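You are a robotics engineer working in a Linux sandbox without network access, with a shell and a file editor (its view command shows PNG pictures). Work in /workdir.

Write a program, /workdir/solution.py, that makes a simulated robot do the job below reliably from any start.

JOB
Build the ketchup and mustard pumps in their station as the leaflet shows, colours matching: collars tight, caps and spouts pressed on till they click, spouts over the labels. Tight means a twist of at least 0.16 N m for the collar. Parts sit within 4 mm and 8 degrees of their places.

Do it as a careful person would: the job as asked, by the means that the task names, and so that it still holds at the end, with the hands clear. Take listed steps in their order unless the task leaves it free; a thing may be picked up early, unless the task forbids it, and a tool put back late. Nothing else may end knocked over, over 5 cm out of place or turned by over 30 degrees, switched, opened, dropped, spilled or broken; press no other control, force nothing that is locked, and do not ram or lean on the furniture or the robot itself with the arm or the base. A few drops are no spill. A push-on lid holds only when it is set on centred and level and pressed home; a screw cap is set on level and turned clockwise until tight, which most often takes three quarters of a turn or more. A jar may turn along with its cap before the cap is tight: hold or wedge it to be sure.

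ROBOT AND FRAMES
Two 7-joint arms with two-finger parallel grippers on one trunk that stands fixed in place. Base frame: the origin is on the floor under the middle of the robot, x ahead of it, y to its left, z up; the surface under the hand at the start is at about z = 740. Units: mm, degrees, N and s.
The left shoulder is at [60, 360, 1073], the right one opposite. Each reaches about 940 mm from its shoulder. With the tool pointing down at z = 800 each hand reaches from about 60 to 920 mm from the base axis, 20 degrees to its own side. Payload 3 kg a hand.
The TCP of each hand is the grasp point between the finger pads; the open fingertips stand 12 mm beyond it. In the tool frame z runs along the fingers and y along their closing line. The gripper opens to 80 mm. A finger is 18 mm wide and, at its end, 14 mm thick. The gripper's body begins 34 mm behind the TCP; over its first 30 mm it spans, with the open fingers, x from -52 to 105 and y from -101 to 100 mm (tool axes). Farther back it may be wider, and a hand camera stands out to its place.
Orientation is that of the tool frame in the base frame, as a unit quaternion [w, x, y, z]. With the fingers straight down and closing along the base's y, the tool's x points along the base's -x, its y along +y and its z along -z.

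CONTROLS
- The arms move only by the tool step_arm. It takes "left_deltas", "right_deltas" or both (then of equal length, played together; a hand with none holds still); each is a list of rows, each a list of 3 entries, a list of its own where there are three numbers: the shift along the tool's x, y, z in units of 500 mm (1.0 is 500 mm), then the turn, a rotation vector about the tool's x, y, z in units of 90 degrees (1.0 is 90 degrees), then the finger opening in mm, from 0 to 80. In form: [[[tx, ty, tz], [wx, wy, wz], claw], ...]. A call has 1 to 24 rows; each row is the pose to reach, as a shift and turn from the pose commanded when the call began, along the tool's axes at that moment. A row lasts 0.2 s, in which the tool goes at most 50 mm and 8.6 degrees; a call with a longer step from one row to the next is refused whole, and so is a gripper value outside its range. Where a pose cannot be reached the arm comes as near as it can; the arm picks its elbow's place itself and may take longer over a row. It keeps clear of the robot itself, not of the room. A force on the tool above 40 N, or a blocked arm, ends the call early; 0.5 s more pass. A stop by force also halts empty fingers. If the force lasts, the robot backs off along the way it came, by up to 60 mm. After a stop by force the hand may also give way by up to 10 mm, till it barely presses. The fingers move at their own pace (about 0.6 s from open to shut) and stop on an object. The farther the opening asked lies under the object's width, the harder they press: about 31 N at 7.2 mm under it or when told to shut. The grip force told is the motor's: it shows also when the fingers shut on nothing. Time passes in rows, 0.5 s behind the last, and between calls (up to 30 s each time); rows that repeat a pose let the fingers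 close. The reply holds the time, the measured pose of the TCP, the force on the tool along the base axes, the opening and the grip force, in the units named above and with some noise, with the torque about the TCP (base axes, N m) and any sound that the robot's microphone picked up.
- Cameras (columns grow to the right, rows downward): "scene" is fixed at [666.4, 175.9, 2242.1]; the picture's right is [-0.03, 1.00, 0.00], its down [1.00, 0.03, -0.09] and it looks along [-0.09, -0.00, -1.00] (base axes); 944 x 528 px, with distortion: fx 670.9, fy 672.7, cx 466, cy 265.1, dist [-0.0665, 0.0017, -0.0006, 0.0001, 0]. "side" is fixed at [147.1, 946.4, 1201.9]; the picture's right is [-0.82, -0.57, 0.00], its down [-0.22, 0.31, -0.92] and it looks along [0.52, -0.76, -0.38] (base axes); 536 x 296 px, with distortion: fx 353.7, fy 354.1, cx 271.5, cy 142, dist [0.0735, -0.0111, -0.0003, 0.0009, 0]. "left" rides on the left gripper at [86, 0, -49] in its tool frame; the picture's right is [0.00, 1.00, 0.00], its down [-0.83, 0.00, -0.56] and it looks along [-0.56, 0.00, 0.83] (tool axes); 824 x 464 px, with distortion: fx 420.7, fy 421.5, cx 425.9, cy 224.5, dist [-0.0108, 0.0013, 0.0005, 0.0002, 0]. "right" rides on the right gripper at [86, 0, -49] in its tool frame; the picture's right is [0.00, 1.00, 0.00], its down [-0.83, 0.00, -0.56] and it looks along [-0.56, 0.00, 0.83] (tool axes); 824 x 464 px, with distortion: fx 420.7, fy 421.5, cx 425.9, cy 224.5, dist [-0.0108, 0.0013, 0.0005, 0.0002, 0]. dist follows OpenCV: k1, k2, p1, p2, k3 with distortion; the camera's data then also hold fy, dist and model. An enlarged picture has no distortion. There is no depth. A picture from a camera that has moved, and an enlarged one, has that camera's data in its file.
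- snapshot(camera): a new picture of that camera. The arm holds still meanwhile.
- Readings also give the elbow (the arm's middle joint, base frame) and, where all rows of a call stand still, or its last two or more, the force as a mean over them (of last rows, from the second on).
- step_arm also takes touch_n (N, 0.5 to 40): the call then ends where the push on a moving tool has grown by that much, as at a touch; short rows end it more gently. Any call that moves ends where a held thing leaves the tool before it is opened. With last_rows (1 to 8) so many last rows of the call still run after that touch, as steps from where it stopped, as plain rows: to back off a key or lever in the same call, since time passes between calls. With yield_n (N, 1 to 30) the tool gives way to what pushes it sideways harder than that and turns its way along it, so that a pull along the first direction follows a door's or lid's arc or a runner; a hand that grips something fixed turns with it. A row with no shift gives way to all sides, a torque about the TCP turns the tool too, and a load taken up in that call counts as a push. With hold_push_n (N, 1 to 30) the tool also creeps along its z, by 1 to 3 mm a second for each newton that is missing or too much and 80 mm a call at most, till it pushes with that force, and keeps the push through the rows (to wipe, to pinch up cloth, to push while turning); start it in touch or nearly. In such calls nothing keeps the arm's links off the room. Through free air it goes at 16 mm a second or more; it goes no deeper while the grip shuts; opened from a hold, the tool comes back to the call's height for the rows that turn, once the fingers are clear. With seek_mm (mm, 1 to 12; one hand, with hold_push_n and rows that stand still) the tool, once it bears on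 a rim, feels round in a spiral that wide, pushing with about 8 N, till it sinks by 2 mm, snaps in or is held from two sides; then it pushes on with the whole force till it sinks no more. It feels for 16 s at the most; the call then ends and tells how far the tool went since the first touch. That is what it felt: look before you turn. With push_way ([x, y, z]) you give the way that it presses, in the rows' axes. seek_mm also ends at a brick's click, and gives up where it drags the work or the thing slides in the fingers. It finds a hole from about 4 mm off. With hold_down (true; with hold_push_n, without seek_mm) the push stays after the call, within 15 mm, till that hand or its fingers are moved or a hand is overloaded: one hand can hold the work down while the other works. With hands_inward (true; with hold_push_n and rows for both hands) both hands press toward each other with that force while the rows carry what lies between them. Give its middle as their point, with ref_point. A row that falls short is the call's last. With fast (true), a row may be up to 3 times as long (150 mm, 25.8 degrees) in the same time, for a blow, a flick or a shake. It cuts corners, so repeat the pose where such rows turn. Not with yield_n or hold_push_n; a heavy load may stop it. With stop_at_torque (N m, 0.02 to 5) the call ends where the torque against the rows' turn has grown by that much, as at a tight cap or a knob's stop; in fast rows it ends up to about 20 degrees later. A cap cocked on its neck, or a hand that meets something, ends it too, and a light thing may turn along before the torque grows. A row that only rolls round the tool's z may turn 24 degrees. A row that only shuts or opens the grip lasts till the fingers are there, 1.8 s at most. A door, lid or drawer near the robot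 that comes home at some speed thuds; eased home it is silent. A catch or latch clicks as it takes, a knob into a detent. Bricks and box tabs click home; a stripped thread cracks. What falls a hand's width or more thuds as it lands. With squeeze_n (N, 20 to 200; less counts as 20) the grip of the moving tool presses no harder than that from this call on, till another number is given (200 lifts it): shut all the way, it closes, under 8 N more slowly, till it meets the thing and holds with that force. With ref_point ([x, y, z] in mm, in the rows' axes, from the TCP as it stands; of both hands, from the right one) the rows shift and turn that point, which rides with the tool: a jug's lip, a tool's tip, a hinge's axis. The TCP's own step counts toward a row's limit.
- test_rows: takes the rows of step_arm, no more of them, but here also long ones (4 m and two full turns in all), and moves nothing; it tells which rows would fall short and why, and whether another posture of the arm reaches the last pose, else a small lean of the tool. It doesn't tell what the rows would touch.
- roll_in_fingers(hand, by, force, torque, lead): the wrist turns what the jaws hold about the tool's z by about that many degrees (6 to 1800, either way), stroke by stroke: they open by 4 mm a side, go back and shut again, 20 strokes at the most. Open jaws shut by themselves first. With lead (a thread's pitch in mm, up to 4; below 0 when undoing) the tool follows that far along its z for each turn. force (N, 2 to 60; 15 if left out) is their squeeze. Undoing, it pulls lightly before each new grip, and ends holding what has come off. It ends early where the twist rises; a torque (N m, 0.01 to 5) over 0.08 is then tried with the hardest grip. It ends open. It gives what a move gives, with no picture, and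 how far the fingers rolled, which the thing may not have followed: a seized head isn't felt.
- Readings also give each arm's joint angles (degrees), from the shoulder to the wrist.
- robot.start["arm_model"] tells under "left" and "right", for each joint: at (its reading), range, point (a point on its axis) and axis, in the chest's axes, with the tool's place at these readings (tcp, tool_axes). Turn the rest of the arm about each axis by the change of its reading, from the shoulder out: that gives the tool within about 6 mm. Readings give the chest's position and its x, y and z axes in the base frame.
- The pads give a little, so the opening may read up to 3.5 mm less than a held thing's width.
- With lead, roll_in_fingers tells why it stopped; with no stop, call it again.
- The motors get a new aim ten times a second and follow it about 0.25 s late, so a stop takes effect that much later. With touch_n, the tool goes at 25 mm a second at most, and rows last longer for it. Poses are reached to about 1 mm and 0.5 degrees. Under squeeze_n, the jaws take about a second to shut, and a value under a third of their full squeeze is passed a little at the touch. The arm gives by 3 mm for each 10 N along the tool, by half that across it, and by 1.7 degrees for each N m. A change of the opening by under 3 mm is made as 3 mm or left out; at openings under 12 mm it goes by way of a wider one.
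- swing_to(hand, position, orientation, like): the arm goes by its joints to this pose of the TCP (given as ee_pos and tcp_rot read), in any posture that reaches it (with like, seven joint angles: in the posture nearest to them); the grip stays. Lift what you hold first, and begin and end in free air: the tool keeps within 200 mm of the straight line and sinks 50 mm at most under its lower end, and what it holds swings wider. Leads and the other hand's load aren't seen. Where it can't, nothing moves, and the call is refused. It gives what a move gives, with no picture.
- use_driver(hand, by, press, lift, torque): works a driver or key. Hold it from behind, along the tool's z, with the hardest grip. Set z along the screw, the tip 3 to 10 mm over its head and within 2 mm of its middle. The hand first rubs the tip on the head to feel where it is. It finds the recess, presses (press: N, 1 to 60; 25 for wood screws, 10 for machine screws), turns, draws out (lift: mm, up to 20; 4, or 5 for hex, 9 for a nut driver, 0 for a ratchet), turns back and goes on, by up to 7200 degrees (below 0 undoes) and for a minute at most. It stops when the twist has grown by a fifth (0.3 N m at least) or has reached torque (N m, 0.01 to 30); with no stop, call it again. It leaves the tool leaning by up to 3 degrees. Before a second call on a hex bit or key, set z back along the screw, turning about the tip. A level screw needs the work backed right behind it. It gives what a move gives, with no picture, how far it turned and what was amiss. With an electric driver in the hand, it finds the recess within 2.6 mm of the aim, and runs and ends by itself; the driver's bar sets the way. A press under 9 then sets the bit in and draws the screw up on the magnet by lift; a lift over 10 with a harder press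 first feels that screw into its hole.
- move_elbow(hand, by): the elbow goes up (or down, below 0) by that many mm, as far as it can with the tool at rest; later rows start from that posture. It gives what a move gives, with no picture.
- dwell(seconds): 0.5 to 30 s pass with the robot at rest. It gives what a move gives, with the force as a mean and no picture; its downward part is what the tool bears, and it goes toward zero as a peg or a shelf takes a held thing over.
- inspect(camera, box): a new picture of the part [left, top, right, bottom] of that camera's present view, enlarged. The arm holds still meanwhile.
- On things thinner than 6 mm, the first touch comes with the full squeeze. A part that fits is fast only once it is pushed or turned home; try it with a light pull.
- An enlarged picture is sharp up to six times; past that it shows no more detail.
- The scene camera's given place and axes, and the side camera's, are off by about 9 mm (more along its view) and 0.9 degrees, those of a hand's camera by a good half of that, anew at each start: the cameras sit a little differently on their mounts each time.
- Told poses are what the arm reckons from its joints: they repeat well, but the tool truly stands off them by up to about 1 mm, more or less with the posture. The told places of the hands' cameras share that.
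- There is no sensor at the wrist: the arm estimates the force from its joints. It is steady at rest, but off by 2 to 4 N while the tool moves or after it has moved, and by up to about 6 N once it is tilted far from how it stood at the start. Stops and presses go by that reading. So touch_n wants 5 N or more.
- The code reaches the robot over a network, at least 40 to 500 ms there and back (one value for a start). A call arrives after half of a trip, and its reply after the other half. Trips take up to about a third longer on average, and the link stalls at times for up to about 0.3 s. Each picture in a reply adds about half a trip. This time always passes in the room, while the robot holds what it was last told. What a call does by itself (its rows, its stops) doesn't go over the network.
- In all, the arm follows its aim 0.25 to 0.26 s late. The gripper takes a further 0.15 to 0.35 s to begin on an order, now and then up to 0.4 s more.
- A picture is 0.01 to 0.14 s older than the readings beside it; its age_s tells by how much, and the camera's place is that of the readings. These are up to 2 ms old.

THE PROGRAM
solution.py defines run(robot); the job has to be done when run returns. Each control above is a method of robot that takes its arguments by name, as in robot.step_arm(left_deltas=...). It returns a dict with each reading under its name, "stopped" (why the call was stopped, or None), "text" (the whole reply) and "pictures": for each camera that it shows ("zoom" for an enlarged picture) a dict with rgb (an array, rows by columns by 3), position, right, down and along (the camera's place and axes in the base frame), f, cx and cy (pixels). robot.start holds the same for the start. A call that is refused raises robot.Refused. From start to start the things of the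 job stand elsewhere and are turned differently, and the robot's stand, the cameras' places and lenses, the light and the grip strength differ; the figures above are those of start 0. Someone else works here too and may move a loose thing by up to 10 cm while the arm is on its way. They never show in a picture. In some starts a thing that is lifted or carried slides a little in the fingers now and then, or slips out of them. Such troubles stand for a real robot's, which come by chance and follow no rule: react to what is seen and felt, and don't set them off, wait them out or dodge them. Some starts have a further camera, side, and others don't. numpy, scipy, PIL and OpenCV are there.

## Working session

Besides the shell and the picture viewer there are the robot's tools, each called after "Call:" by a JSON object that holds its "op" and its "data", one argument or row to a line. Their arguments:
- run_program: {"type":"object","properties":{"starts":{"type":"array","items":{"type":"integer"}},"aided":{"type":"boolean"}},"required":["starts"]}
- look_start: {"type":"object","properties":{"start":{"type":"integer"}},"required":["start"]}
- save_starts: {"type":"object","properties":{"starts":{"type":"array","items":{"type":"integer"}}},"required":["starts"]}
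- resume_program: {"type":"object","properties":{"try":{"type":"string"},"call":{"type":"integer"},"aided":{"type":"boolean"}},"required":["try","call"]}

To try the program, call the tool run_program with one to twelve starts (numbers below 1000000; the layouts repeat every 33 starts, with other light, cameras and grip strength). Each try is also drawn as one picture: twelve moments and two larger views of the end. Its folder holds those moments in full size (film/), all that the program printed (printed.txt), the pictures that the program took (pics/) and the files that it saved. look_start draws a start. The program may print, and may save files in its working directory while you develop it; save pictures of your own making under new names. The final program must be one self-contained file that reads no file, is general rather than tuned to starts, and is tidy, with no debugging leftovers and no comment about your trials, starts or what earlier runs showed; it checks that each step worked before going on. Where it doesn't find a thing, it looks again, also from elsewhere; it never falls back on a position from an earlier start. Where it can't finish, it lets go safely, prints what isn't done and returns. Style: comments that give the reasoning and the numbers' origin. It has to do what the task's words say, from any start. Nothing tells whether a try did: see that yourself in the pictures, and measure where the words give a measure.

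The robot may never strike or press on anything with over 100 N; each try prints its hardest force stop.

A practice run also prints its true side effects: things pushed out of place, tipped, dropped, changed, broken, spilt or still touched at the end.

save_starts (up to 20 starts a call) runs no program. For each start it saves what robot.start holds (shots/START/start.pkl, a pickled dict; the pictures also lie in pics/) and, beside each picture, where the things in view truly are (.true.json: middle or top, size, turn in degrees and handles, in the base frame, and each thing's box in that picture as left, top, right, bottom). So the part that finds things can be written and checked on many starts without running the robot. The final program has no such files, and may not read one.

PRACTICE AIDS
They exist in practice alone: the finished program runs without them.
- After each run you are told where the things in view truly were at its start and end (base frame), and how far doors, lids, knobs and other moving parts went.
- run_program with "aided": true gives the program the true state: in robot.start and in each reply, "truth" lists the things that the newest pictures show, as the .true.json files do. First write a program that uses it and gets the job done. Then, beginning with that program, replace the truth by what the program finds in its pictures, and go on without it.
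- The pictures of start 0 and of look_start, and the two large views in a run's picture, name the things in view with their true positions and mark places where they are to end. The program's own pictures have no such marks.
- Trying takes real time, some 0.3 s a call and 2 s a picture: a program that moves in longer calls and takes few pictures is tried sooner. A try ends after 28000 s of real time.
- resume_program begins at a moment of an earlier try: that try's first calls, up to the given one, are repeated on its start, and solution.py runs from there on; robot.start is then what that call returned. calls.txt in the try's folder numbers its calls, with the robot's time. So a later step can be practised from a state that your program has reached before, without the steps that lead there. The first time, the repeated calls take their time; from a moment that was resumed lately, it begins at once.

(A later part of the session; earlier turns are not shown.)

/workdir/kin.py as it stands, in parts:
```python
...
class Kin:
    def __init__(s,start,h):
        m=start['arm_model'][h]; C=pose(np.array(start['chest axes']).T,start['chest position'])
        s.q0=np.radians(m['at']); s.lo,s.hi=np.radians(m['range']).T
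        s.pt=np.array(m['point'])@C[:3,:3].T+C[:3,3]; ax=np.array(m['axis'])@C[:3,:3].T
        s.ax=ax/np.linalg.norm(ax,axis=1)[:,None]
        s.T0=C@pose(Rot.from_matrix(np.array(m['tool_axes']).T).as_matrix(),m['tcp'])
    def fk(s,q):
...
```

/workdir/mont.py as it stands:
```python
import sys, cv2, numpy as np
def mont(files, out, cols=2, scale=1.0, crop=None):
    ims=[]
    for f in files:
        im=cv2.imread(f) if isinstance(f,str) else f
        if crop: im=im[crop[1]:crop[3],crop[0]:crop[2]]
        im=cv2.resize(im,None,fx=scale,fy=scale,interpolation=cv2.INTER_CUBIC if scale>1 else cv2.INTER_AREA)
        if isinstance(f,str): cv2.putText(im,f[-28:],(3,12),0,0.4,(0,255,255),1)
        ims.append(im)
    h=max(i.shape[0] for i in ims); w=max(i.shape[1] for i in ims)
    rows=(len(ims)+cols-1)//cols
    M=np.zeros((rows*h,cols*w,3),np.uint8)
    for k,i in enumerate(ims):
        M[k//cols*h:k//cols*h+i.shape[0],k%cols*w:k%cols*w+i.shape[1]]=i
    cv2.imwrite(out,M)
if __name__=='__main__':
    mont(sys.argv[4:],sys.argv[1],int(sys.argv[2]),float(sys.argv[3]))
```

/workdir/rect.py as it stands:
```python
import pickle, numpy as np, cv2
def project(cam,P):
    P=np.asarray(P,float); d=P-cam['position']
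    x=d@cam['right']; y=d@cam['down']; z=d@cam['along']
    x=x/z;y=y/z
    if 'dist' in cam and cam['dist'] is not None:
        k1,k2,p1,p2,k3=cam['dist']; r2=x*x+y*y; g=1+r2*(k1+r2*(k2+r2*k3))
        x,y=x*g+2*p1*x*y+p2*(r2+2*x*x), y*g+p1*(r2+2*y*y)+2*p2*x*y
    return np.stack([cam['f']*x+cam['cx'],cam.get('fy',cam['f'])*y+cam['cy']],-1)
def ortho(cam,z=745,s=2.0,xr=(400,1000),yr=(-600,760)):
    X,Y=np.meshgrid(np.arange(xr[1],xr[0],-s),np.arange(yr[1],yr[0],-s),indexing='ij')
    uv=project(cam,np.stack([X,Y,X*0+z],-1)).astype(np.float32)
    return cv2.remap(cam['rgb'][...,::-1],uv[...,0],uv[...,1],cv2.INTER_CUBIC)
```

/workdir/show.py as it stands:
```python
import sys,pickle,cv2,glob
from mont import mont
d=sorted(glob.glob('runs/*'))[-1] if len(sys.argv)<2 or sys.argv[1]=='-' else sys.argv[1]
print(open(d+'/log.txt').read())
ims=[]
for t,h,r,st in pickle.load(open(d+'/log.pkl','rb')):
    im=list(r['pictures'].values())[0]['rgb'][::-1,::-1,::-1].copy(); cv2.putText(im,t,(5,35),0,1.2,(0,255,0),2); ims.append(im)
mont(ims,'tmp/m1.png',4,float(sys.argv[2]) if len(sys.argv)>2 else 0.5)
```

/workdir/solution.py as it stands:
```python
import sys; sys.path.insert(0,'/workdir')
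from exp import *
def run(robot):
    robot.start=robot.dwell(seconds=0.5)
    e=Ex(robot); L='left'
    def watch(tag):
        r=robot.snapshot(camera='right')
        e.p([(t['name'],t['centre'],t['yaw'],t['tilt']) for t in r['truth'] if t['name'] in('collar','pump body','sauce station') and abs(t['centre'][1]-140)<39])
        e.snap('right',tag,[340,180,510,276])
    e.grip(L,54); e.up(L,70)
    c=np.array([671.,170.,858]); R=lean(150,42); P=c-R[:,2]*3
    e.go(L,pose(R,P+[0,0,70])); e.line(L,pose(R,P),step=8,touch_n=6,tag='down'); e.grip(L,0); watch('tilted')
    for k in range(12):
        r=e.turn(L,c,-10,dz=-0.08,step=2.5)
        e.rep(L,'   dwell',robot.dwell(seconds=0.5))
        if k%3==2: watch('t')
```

```bash
cd /workdir; python3 show.py; tail -3 runs/010*/calls.txt
```

```text
grip 236.8 [671.4 169.8 872.6] F [1.5, -1.2, 1.7] M [-0.09, 0.07, 0.11] gap 54.0 0.0  
down 245.1 [669.2 171.2 859.8] F [-1.3, -0.6, 3.4] M [0.03, -0.18, 0.23] gap 54.0 0.0  
grip 246.7 [669.  171.1 859.7] F [-0.7, 0.3, 3.3] M [0.01, -0.14, 0.19] gap 40.5 36.0  
[('sauce station', [656.0, 104.0, 787.0], -89.0, 0), ('pump body', [655.0, 170.0, 806.0], -90.0, 0), ('collar', [671.0, 170.0, 854.0], -72.0, 0)]
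turn -9.7 249.8 [669.1 171.1 859.7] F [-0.1, -2.0, 3.2] M [0.09, -0.1, 0.08] gap 40.5 36.0  
   dwell 251.3 [669.1 171.2 859.7] F [-0.3, -2.0, 2.3] M [0.1, -0.12, 0.06] gap 40.5 36.3  
turn -10.0 253.1 [669.9 171.9 859.8] F [-0.8, -2.2, 1.7] M [0.0, -0.12, 0.31] gap 40.5 35.8  
   dwell 254.5 [669.9 171.9 859.8] F [-0.4, -1.8, 1.2] M [0.02, -0.14, 0.31] gap 40.5 35.5  
turn -10.1 256.3 [670.  171.7 859.8] F [-1.2, -0.6, 1.3] M [-0.07, -0.04, 0.26] gap 40.5 36.3  
   dwell 257.7 [670.  171.7 859.8] F [-1.5, -0.8, 1.3] M [-0.07, -0.02, 0.23] gap 40.5 36.4  
[('sauce station', [656.0, 104.0, 787.0], -89.0, 0), ('pump body', [655.0, 170.0, 806.0], -90.0, 0), ('collar', [671.0, 170.0, 854.0], -102.0, 0)]
turn -7.1 260.8 [669.5 172.2 859.7] F [3.5, -0.7, 4.8] M [0.01, 0.25, 0.14] gap 40.5 36.1  ['left hand out of reach, approached as far as the arm can: row 4 (row 4: joint 5, 6 at its end (1 is at the shoulder); short by 2.0 mm and 3.0 degrees)']
   dwell 262.3 [669.5 172.2 859.7] F [3.3, -0.3, 4.8] M [-0.01, 0.23, 0.15] gap 40.5 36.2  
turn -0.9 263.7 [669.2 172.4 860.2] F [7.2, -0.5, 6.0] M [-0.11, 0.13, 0.25] gap 40.5 36.1  ['left hand out of reach, approached as far as the arm can: row 2 (row 2: joint 5, 6 at its end (1 is at the shoulder); short by 3.0 mm and 4.0 degrees)']
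   dwell 265.1 [669.2 172.4 860.2] F [7.4, -0.3, 5.9] M [-0.1, 0.14, 0.22] gap 40.5 35.8  
turn -1.3 266.5 [667.7 172.4 861. ] F [10.2, 0.7, 8.6] M [-0.27, 0.34, 0.15] gap 40.5 35.6  ['left hand out of reach, approached as far as the arm can: row 2 (row 2: joint 5, 6 at its end (1 is at the shoulder); short by 3.0 mm and 4.0 degrees)']
   dwell 267.9 [667.6 172.3 861. ] F [10.0, 0.9, 8.8] M [-0.28, 0.37, 0.17] gap 40.5 36.4  
[('sauce station', [656.0, 104.0, 788.0], -89.0, 1), ('pump body', [654.0, 170.0, 808.0], -89.0, 1), ('collar', [669.0, 170.0, 856.0], -112.0, 1)]
turn -1.2 270.6 [666.1 172.1 861.5] F [12.2, 2.2, 11.9] M [-0.25, 0.5, 0.08] gap 40.5 35.8  ['left hand out of reach, approached as far as the arm can: row 2 (row 2: joint 5, 6 at its end (1 is at the shoulder); short by 3.0 mm and 4.0 degrees)']
   dwell 272.1 [666.1 172.1 861.4] F [12.3, 2.1, 12.1] M [-0.25, 0.53, 0.06] gap 40.5 36.5  
turn -0.9 273.4 [664.8 172.2 861.8] F [13.8, 2.1, 13.1] M [-0.29, 0.3, 0.1] gap 40.5 36.0  ['left hand out of reach, approached as far as the arm can: row 2 (row 2: joint 5, 6 at its end (1 is at the shoulder); short by 3.0 mm and 4.0 degrees)']
   dwell 274.8 [664.8 172.2 861.8] F [13.6, 1.9, 12.9] M [-0.28, 0.31, 0.08] gap 40.5 36.2  
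turn -0.9 276.2 [663.2 172.2 862.6] F [15.7, 4.3, 16.1] M [-0.27, 0.44, 0.0] gap 40.5 36.5  ['left hand out of reach, approached as far as the arm can: row 2 (row 2: joint 5, 6 at its end (1 is at the shoulder); short by 3.0 mm and 4.0 degrees)']
   dwell 277.6 [663.2 172.2 862.5] F [15.8, 4.2, 15.9] M [-0.27, 0.42, 0.01] gap 40.5 35.7  
[('sauce station', [653.0, 104.0, 790.0], -89.0, 3), ('pump body', [650.0, 170.0, 809.0], -89.0, 3), ('collar', [664.0, 170.0, 857.0], -114.0, 3)]
turn -1.0 280.4 [661.8 172.2 863.1] F [17.7, 4.7, 20.1] M [-0.29, 0.34, 0.03] gap 40.5 35.7  ['left hand out of reach, approached as far as the arm can: row 2 (row 2: joint 5, 6 at its end (1 is at the shoulder); short by 3.0 mm and 4.0 degrees)']
   dwell 281.8 [661.7 172.2 863.1] F [17.4, 4.8, 19.7] M [-0.34, 0.36, 0.05] gap 40.5 36.4  
turn -0.9 283.2 [660.1 171.8 863.4] F [18.4, 4.4, 23.1] M [-0.34, 0.24, 0.02] gap 40.5 35.7  ['left hand out of reach, approached as far as the arm can: row 2 (row 2: joint 5, 6 at its end (1 is at the shoulder); short by 3.0 mm and 4.0 degrees)']
   dwell 284.6 [660.1 171.8 863.4] F [18.3, 4.5, 22.8] M [-0.33, 0.26, 0.03] gap 40.5 36.0  
turn -1.5 286.0 [658.9 172.  864.3] F [20.7, 3.3, 26.0] M [-0.07, 0.3, -0.05] gap 40.5 35.6  ['left hand out of reach, approached as far as the arm can: row 2 (row 2: joint 5, 6 at its end (1 is at the shoulder); short by 3.0 mm and 4.0 degrees)']
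   dwell 287.4 [658.8 172.  864.3] F [20.5, 3.2, 26.0] M [-0.08, 0.3, -0.03] gap 40.5 35.4  
[('sauce station', [651.0, 104.0, 792.0], -89.0, 4), ('pump body', [648.0, 169.0, 810.0], -89.0, 4), ('collar', [660.0, 170.0, 859.0], -118.0, 5)]

88 232.6 s roll_in_fingers
89 233.1 s snapshot
90 233.8 s inspect
```

```bash
cd /workdir
sed -i 's/R=lean(150,42)/R=lean(120,42)/; s/    e.grip(L,54); e.up(L,70)/    e.grip(L,54); e.up(L,90); e.go(L,pose(Rz(-90)@DOWN,[600,250,1000]))/; s/watch(.tilted.)/e.p(e.st["left_joint angles"]); watch("tilted")/; s/        e.rep(L,.   dwell.*//; s/if k%3==2: watch/if k%2==1: watch/' solution.py; cat solution.py | tail -8
```

```text
        e.snap('right',tag,[340,180,510,276])
    e.grip(L,54); e.up(L,90); e.go(L,pose(Rz(-90)@DOWN,[600,250,1000]))
    c=np.array([671.,170.,858]); R=lean(120,42); P=c-R[:,2]*3
    e.go(L,pose(R,P+[0,0,70])); e.line(L,pose(R,P),step=8,touch_n=6,tag='down'); e.grip(L,0); e.p(e.st["left_joint angles"]); watch("tilted")
    for k in range(12):
        r=e.turn(L,c,-10,dz=-0.08,step=2.5)

        if k%2==1: watch('t')
```

Call:
{"op": "resume_program", "data": {
  "try": "010_start3",
  "call": 90,
  "aided": true
}}

```text
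start 3: the program ran to its end; ended at 278 s after 33 calls; force stops 0; side effects: sp collar red is still touched; picture: runs/012_start3/film.png
truly, at the start (base frame, mm): sauce station middle [656.0, 104.0, 787.0], turned -89.0 degrees; pump body middle [798.0, 464.0, 807.0], turned -95.0 degrees; valve ball middle [855.0, 209.0, 747.0], turned -27.0 degrees; valve ball middle [527.0, 202.0, 747.0], turned -9.0 degrees; spring middle [874.0, 17.0, 775.0], turned 112.0 degrees; plunger middle [770.0, 162.0, 777.0], turned -110.0 degrees; pump body middle [784.0, -288.0, 807.0], turned -91.0 degrees; valve ball middle [752.0, -84.0, 747.0], turned -106.0 degrees; valve ball middle [563.0, -56.0, 747.0], turned -9.0 degrees; spring middle [757.0, 243.0, 775.0], turned -45.0 degrees; plunger middle [807.0, 33.0, 777.0], turned -97.0 degrees; collar middle [525.0, 251.0, 749.0], turned -174.0 degrees; plunger cap middle [594.0, 389.0, 759.0], turned -149.0 degrees; spout middle [707.0, 529.0, 754.0], turned -137.0 degrees; collar middle [807.0, -47.0, 749.0], turned 141.0 degrees; plunger cap middle [634.0, -106.0, 756.0], turned -16.0 degrees
truly, at the end (base frame, mm): sauce station middle [646.0, 95.0, 787.0], turned -87.0 degrees; pump body middle [642.0, 162.0, 812.0], turned -87.0 degrees; valve ball middle [855.0, 209.0, 747.0], turned -27.0 degrees; spring middle [874.0, 17.0, 775.0], turned 112.0 degrees; plunger middle [657.0, 157.0, 875.0], turned 6.0 degrees; pump body middle [784.0, -288.0, 807.0], turned -91.0 degrees; valve ball middle [752.0, -84.0, 747.0], turned -106.0 degrees; valve ball middle [563.0, -56.0, 747.0], turned -9.0 degrees; plunger middle [807.0, 33.0, 777.0], turned -97.0 degrees; collar middle [657.0, 159.0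, 860.0], turned -89.0 degrees; plunger cap middle [594.0, 389.0, 759.0], turned -149.0 degrees; spout middle [707.0, 529.0, 754.0], turned -137.0 degrees; collar middle [807.0, -47.0, 749.0], turned 141.0 degrees; plunger cap middle [634.0, -106.0, 756.0], turned -16.0 degrees; spout middle [633.0, -333.0, 760.0], turned -134.0 degrees; draining board middle [719.0, 421.0, 788.0], turned -95.0 degrees
```

```bash
cd /workdir; python3 show.py
```

```text
grip 236.8 [671.4 169.8 872.6] F [1.4, -1.2, 1.7] M [-0.09, 0.06, 0.12] gap 54.0 0.0  
down 249.4 [669.4 172.  859.8] F [0.7, 0.0, 2.4] M [0.1, -0.08, 0.01] gap 54.0 0.0  
grip 251.5 [669.7 172.1 860.9] F [0.2, -1.2, 3.5] M [0.09, -0.06, 0.0] gap 40.0 35.6  
[-55.0, 70.4, 64.4, 117.6, -73.6, 16.9, -191.5]
[('sauce station', [656.0, 104.0, 787.0], -89.0, 0), ('pump body', [655.0, 170.0, 806.0], -90.0, 0), ('collar', [671.0, 170.0, 854.0], -72.0, 0)]
turn -10.3 254.6 [670.1 172.1 860.8] F [1.5, 2.0, 5.2] M [-0.14, -0.01, -0.15] gap 40.0 35.9  
turn -3.1 256.2 [669.3 171.7 860.7] F [1.0, 3.4, 1.8] M [-0.23, -0.02, 0.07] gap 40.0 36.1  ['left hand out of reach, approached as far as the arm can: row 3 (row 3: joint 2, 7 at its end (1 is at the shoulder); short by 2.0 mm and 5.0 degrees)']
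[('sauce station', [656.0, 104.0, 787.0], -89.0, 0), ('pump body', [654.0, 169.0, 806.0], -89.0, 0), ('collar', [670.0, 169.0, 854.0], -86.0, 0)]
turn 0.2 258.9 [669.1 171.9 861.1] F [6.1, 4.5, -0.5] M [-0.17, -0.11, -0.01] gap 40.0 35.8  ['left hand out of reach, approached as far as the arm can: row 2 (row 2: joint 2, 7 at its end (1 is at the shoulder); short by 2.0 mm and 5.0 degrees)']
turn -0.2 260.3 [669.2 171.6 861.8] F [8.5, 6.7, -1.5] M [-0.17, -0.15, -0.05] gap 40.0 35.7  ['left hand out of reach, approached as far as the arm can: row 2 (row 2: joint 2, 7 at its end (1 is at the shoulder); short by 2.0 mm and 5.0 degrees)']
[('sauce station', [656.0, 104.0, 787.0], -89.0, 0), ('pump body', [654.0, 169.0, 808.0], -89.0, 1), ('collar', [670.0, 169.0, 855.0], -86.0, 1)]
turn -0.6 263.0 [667.8 171.  862.3] F [8.9, 8.0, -0.8] M [-0.14, -0.18, -0.03] gap 40.0 35.6  ['left hand out of reach, approached as far as the arm can: row 2 (row 2: joint 2, 7 at its end (1 is at the shoulder); short by 2.0 mm and 5.0 degrees)']
turn 0.0 264.3 [665.6 169.7 863.2] F [5.8, 10.4, -1.1] M [-0.03, -0.21, -0.07] gap 40.0 36.4  ['left hand out of reach, approached as far as the arm can: row 2 (row 2: joint 2, 7 at its end (1 is at the shoulder); short by 2.0 mm and 5.0 degrees)']
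[('sauce station', [653.0, 103.0, 787.0], -88.0, 0), ('pump body', [651.0, 168.0, 809.0], -88.0, 2), ('collar', [666.0, 167.0, 857.0], -87.0, 2)]
turn -0.7 267.1 [664.5 168.8 863.8] F [7.7, 11.0, -0.5] M [0.0, -0.19, -0.04] gap 40.0 35.8  ['left hand out of reach, approached as far as the arm can: row 2 (row 2: joint 2, 7 at its end (1 is at the shoulder); short by 3.0 mm and 5.0 degrees)']
turn -0.1 268.4 [663.2 167.9 863.8] F [6.9, 12.0, 0.5] M [-0.04, -0.23, -0.02] gap 40.0 35.9  ['left hand out of reach, approached as far as the arm can: row 2 (row 2: joint 2, 7 at its end (1 is at the shoulder); short by 3.0 mm and 5.0 degrees)']
[('pump body', [648.0, 167.0, 810.0], -88.0, 3), ('collar', [664.0, 165.0, 858.0], -87.0, 3)]
turn -0.7 271.1 [661.2 165.7 864.4] F [6.0, 11.2, 0.6] M [0.02, -0.23, -0.05] gap 40.0 36.1  ['left hand out of reach, approached as far as the arm can: row 2 (row 2: joint 2, 7 at its end (1 is at the shoulder); short by 3.0 mm and 5.0 degrees)']
turn -0.2 272.5 [659.5 164.1 865.6] F [8.5, 10.1, 0.5] M [0.05, -0.11, -0.15] gap 40.0 36.3  ['left hand out of reach, approached as far as the arm can: row 2 (row 2: joint 2, 7 at its end (1 is at the shoulder); short by 3.0 mm and 5.0 degrees)']
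[('pump body', [645.0, 164.0, 811.0], -87.0, 4), ('collar', [660.0, 162.0, 859.0], -88.0, 4)]
turn -0.0 275.1 [658.2 162.6 866.1] F [7.7, 11.2, -1.6] M [0.01, -0.2, -0.08] gap 40.0 36.0  ['left hand out of reach, approached as far as the arm can: row 2 (row 2: joint 2, 7 at its end (1 is at the shoulder); short by 3.0 mm and 5.0 degrees)']
turn -0.6 276.5 [656.6 161.2 866.6] F [8.1, 12.0, 0.4] M [0.02, -0.08, -0.12] gap 40.0 36.4  ['left hand out of reach, approached as far as the arm can: row 2 (row 2: joint 2, 7 at its end (1 is at the shoulder); short by 3.0 mm and 5.0 degrees)']
[('pump body', [642.0, 162.0, 812.0], -87.0, 5), ('collar', [657.0, 159.0, 860.0], -89.0, 5)]
```

```bash
cd /workdir
mkdir -p src; cat > src/a_geometry.py <<'E'
import cv2
import numpy as np
from scipy.optimize import least_squares
from scipy.spatial.transform import Rotation

# ----------------------------------------------------------------------------------------------
# Geometry. A pose is a 4 x 4 matrix in mm; angles are degrees unless a name says otherwise.
# ----------------------------------------------------------------------------------------------

X, Y, Z = np.eye(3)


def unit(v):
    v = np.asarray(v, float)
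    return v / np.maximum(np.linalg.norm(v, axis=-1, keepdims=True), 1e-12)


def pose(rotation=np.eye(3), position=(0, 0, 0)):
    T = np.zeros(np.broadcast_shapes(np.shape(rotation)[:-2], np.shape(position)[:-1]) + (4, 4))
    T[..., :3, :3], T[..., :3, 3], T[..., 3, 3] = rotation, position, 1
    return T


def shift(*offset):
    return pose(position=offset if len(offset) == 3 else offset[0])


def spin(axis, radians):
    """Rotation matrices about one unit axis (Rodrigues' formula)."""
    K = np.array([[0, -axis[2], axis[1]], [axis[2], 0, -axis[0]], [-axis[1], axis[0], 0]])
    radians = np.asarray(radians, float)[..., None, None]
    return np.eye(3) + np.sin(radians) * K + (1 - np.cos(radians)) * (K @ K)


def turn(axis, degrees, about=(0, 0, 0)):
    R = spin(unit(axis), np.radians(degrees))
    return pose(R, about - R @ about)


def inverse(T):
    R = np.swapaxes(T[..., :3, :3], -1, -2)
    return pose(R, -(R @ T[..., :3, 3:])[..., 0])


def apply(T, points):
    return np.asarray(points, float) @ T[:3, :3].T + T[:3, 3]


def rotation_vector(T):
    return cv2.Rodrigues(np.ascontiguousarray(T[:3, :3]))[0][:, 0]


def twist(vector, position=(0, 0, 0)):
    """The pose with this rotation vector (radians) and position."""
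    return pose(cv2.Rodrigues(np.array(vector, float))[0], position)


def angle_between(a, b):
    return np.degrees(np.arccos(np.clip(np.sum(unit(a) * unit(b), -1), -1, 1)))


def apart(A, B):
    """Distance and angle between two poses."""
    return np.linalg.norm(A[:3, 3] - B[:3, 3]), np.degrees(np.linalg.norm(rotation_vector(inverse(A) @ B)))


def between(A, B, step_mm, step_degrees):
    """Evenly spaced poses on the straight way from A (left out) to B."""
    distance, angle = apart(A, B)
    count = int(max(1, np.ceil(distance / step_mm), np.ceil(angle / step_degrees)))
    D = inverse(A) @ B
    return [A @ twist(rotation_vector(D) * k / count, D[:3, 3] * k / count) for k in range(1, count + 1)]


def aligned(T, direction):
    """T turned about its origin, by the shortest way, until its z axis has that direction."""
    axis = np.cross(T[:3, 2], direction)
    axis = axis if np.linalg.norm(axis) > 1e-9 else T[:3, 0]
    return turn(axis, angle_between(T[:3, 2], direction), T[:3, 3]) @ T


def heading(vector):
    return np.degrees(np.arctan2(vector[1], vector[0]))


def wrap(degrees):
    return (degrees + 180) % 360 - 180


# Fingers down, closing along the base's y, the camera on the robot's side.
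DOWN = pose(np.diag([-1.0, 1.0, -1.0]))


def leaning(position, azimuth, lean):
    """Tool pose whose wrist leans towards that azimuth; a positive lean raises the camera's side."""
    return shift(position) @ turn(Z, azimuth) @ turn(Y, lean) @ DOWN
E
cat > src/b_kinematics.py <<'E'
# ----------------------------------------------------------------------------------------------
# Arm kinematics, from the model that the robot gives. Joint angles are radians here.
# ----------------------------------------------------------------------------------------------


def swept_angle(axis, a, b):
    """The turn about the axis that brings a towards b."""
    return np.arctan2(np.cross(a, b) @ axis, np.sum(a * b, -1) - (a @ axis) * (b @ axis))


def turns_for(axis, vector, onto, value):
    """Both turns of the vector about the axis after which its part along `onto` has that value."""
    fixed = (vector @ axis) * (axis @ onto)
    a, b = vector @ onto - fixed, np.cross(axis, vector) @ onto
    with np.errstate(invalid="ignore", divide="ignore"):
        spread = np.arccos((value - fixed) / np.hypot(a, b))
    return np.arctan2(b, a) + np.stack([spread, -spread])


def rotated(R, v):
    return (R @ v[..., None])[..., 0]


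class Chain:
    def __init__(self, start, side):
        model = start["arm_model"][side]
        chest = pose(np.array(start["chest axes"]).T, start["chest position"])
        self.zero = np.radians(model["at"])
        self.low, self.high = np.radians(model["range"]).T
        self.points = apply(chest, model["point"])
        self.axes = unit(np.array(model["axis"]) @ chest[:3, :3].T)
        self.tool = chest @ pose(Rotation.from_matrix(np.array(model["tool_axes"]).T).as_matrix(), model["tcp"])

    def forward(self, q):
        """Tool pose, and each joint's point and axis, for one posture or an array of them."""
        T, points, axes = pose(position=np.zeros(q.shape[:-1] + (3,))), [], []
        for i, (point, axis) in enumerate(zip(self.points, self.axes)):
            points.append(T[..., :3, :3] @ point + T[..., :3, 3])
            axes.append(T[..., :3, :3] @ axis)
            R = spin(axis, q[..., i] - self.zero[i])
            T = T @ pose(R, point - R @ point)
        return T @ self.tool, np.stack(points, -2), np.stack(axes, -2)

    def room(self, q):
        """Degrees left to the nearest joint limit."""
        return np.degrees(np.minimum(q - self.low, self.high - q).min(-1))

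    def postures(self, T):
        """Postures that reach T, the most comfortable first.

        With the last joint chosen the rest is closed form: the shoulder-to-wrist distance gives the
        elbow, the shoulder's place as seen from the hand gives the wrist, and what is left of the
        rotation gives the three shoulder joints.
        """
        axes, shoulder, elbow, wrist, flange = self.axes, *self.points[[0, 3, 4, 6]]
        motion = T @ inverse(self.tool)
        t7 = np.arange(self.low[6], self.high[6], np.radians(3)) - self.zero[6]
        seen = spin(axes[6], t7) @ (apply(inverse(motion), shoulder) - flange) + flange - wrist
        fore, upper = wrist - elbow, shoulder - elbow
        t4 = turns_for(axes[3], fore, upper, (fore @ fore + upper @ upper - np.sum(seen ** 2, -1)) / 2)
        t4 = np.fmax(*np.radians(wrap(np.degrees(t4 + self.zero[3])))) - self.zero[3]
        unbent = spin(axes[3], -t4) @ upper - fore
        t6 = turns_for(axes[5], seen, axes[4], unbent @ axes[4])
        t5 = swept_angle(axes[4], rotated(spin(axes[5], t6), seen), unbent)
        outer = spin(axes[3], t4) @ spin(axes[4], t5) @ spin(axes[5], t6) @ spin(axes[6], t7)
        inner = motion[:3, :3] @ np.swapaxes(outer, -1, -2)
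        t2 = turns_for(axes[1], axes[2], axes[0], inner @ axes[2] @ axes[0])
        t1 = swept_angle(axes[0], spin(axes[1], t2) @ axes[2], inner @ axes[2])
        t3 = swept_angle(axes[2], axes[1], rotated(spin(axes[1], -t2) @ spin(axes[0], -t1), inner @ axes[1]))
        q = np.stack(np.broadcast_arrays(t1, t2, t3, t4, t5, t6, t7), -1).reshape(-1, 7) + self.zero
        q = q[np.isfinite(q).all(1)]
        q = (q - self.low) % (2 * np.pi) + self.low
        # Keep to the family of postures with the upper arm ahead of the trunk and the wrist unflipped:
        # between these the joints have short ways.
        q = q[(self.room(q) > 4) & (np.abs(q[:, [0, 2, 4]]) < np.radians([115, 115, 135])).all(1)]
        return q[np.argsort(self.strain(q))]

    def strain(self, q):
        """Grows with a swung-out elbow, a twisted forearm, a stretched arm and joints near their ends."""
        degrees = np.degrees(q)
        near_end = np.maximum(0, 1 - np.degrees(np.minimum(q - self.low, self.high - q)) / 25)
        stretched = np.maximum(0, 1 - (degrees[..., 3] - 27) / 30)
        return np.sum((degrees[..., [0, 2, 4]] / [110, 110, 130]) ** 2, -1) + 3 * np.sum(near_end ** 2, -1) + 2 * stretched ** 2

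    def follow(self, q, poses):
        """The postures on a way of closely spaced poses, as far as the joints can go with room to spare."""
        postures = []
        for T in poses:
            for _ in range(12):
                F, points, axes = self.forward(q)
                # 300 mm weigh as much as one radian.
                error = np.r_[(T[:3, 3] - F[:3, 3]) / 300, rotation_vector(T @ inverse(F))]
                if np.linalg.norm(error) < 1e-3:
                    break
                J = np.vstack([np.cross(axes, F[:3, 3] - points).T / 300, axes.T])
                q = q + J.T @ np.linalg.solve(J @ J.T + 1e-3 * np.eye(6), error)
            # At 27 degrees the elbow is stretched out.
            if np.linalg.norm(error) > 2e-3 or self.room(q) < 4 or q[3] < np.radians(32):
                break
            postures.append(q)
        return postures
E
cat > mods.py <<'E'
import glob,os
def load(upto='z'):
    g={'__name__':'sol'}
    for f in sorted(glob.glob('/workdir/src/*.py')):
        if os.path.basename(f)[0]<=upto: exec(compile(open(f).read(),f,'exec'),g)
    return g
E
python3 - <<'E'
import mods,pickle,time
globals().update(mods.load())
np.set_printoptions(precision=0,suppress=True,linewidth=170)
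d=pickle.load(open('shots/0/start.pkl','rb'))
for h in('left','right'):
  C=Chain(d,h)
  T=leaning([671,170,860],30,20); t=time.time(); q=C.postures(T); print(len(q),time.time()-t,np.degrees(q[0]),np.abs(C.forward(q)[0]-T).max())
  for P in ([671,170,860],[800,170,860],[800,-100,860],[580,-10,860]):
    out=[]
    for az in range(-150,211,45):
        best=0
        for q in C.postures(leaning(P,az,38))[:12:4]:
            best=max(best,len(C.follow(q,[leaning(P,az-k,38) for k in range(10,400,10)]))*10)
        out.append(f'{az}:{best}')
    print(h,P,*out)
E
```

```text
23 0.001176595687866211 [ 4. 39. 12. 93.  7. 64. 40.] 0.025946563294837688
left [671, 170, 860] -150:80 -105:130 -60:180 -15:230 30:260 75:310 120:360 165:50 210:80
left [800, 170, 860] -150:80 -105:130 -60:0 -15:0 30:0 75:10 120:50 165:30 210:80
left [800, -100, 860] -150:0 -105:0 -60:0 -15:0 30:0 75:0 120:20 165:40 210:0
left [580, -10, 860] -150:100 -105:150 -60:190 -15:240 30:290 75:330 120:20 165:60 210:100Traceback (most recent call last):
  File "<stdin>", line 7, in <module>
IndexError: index 0 is out of bounds for axis 0 with size 0
```

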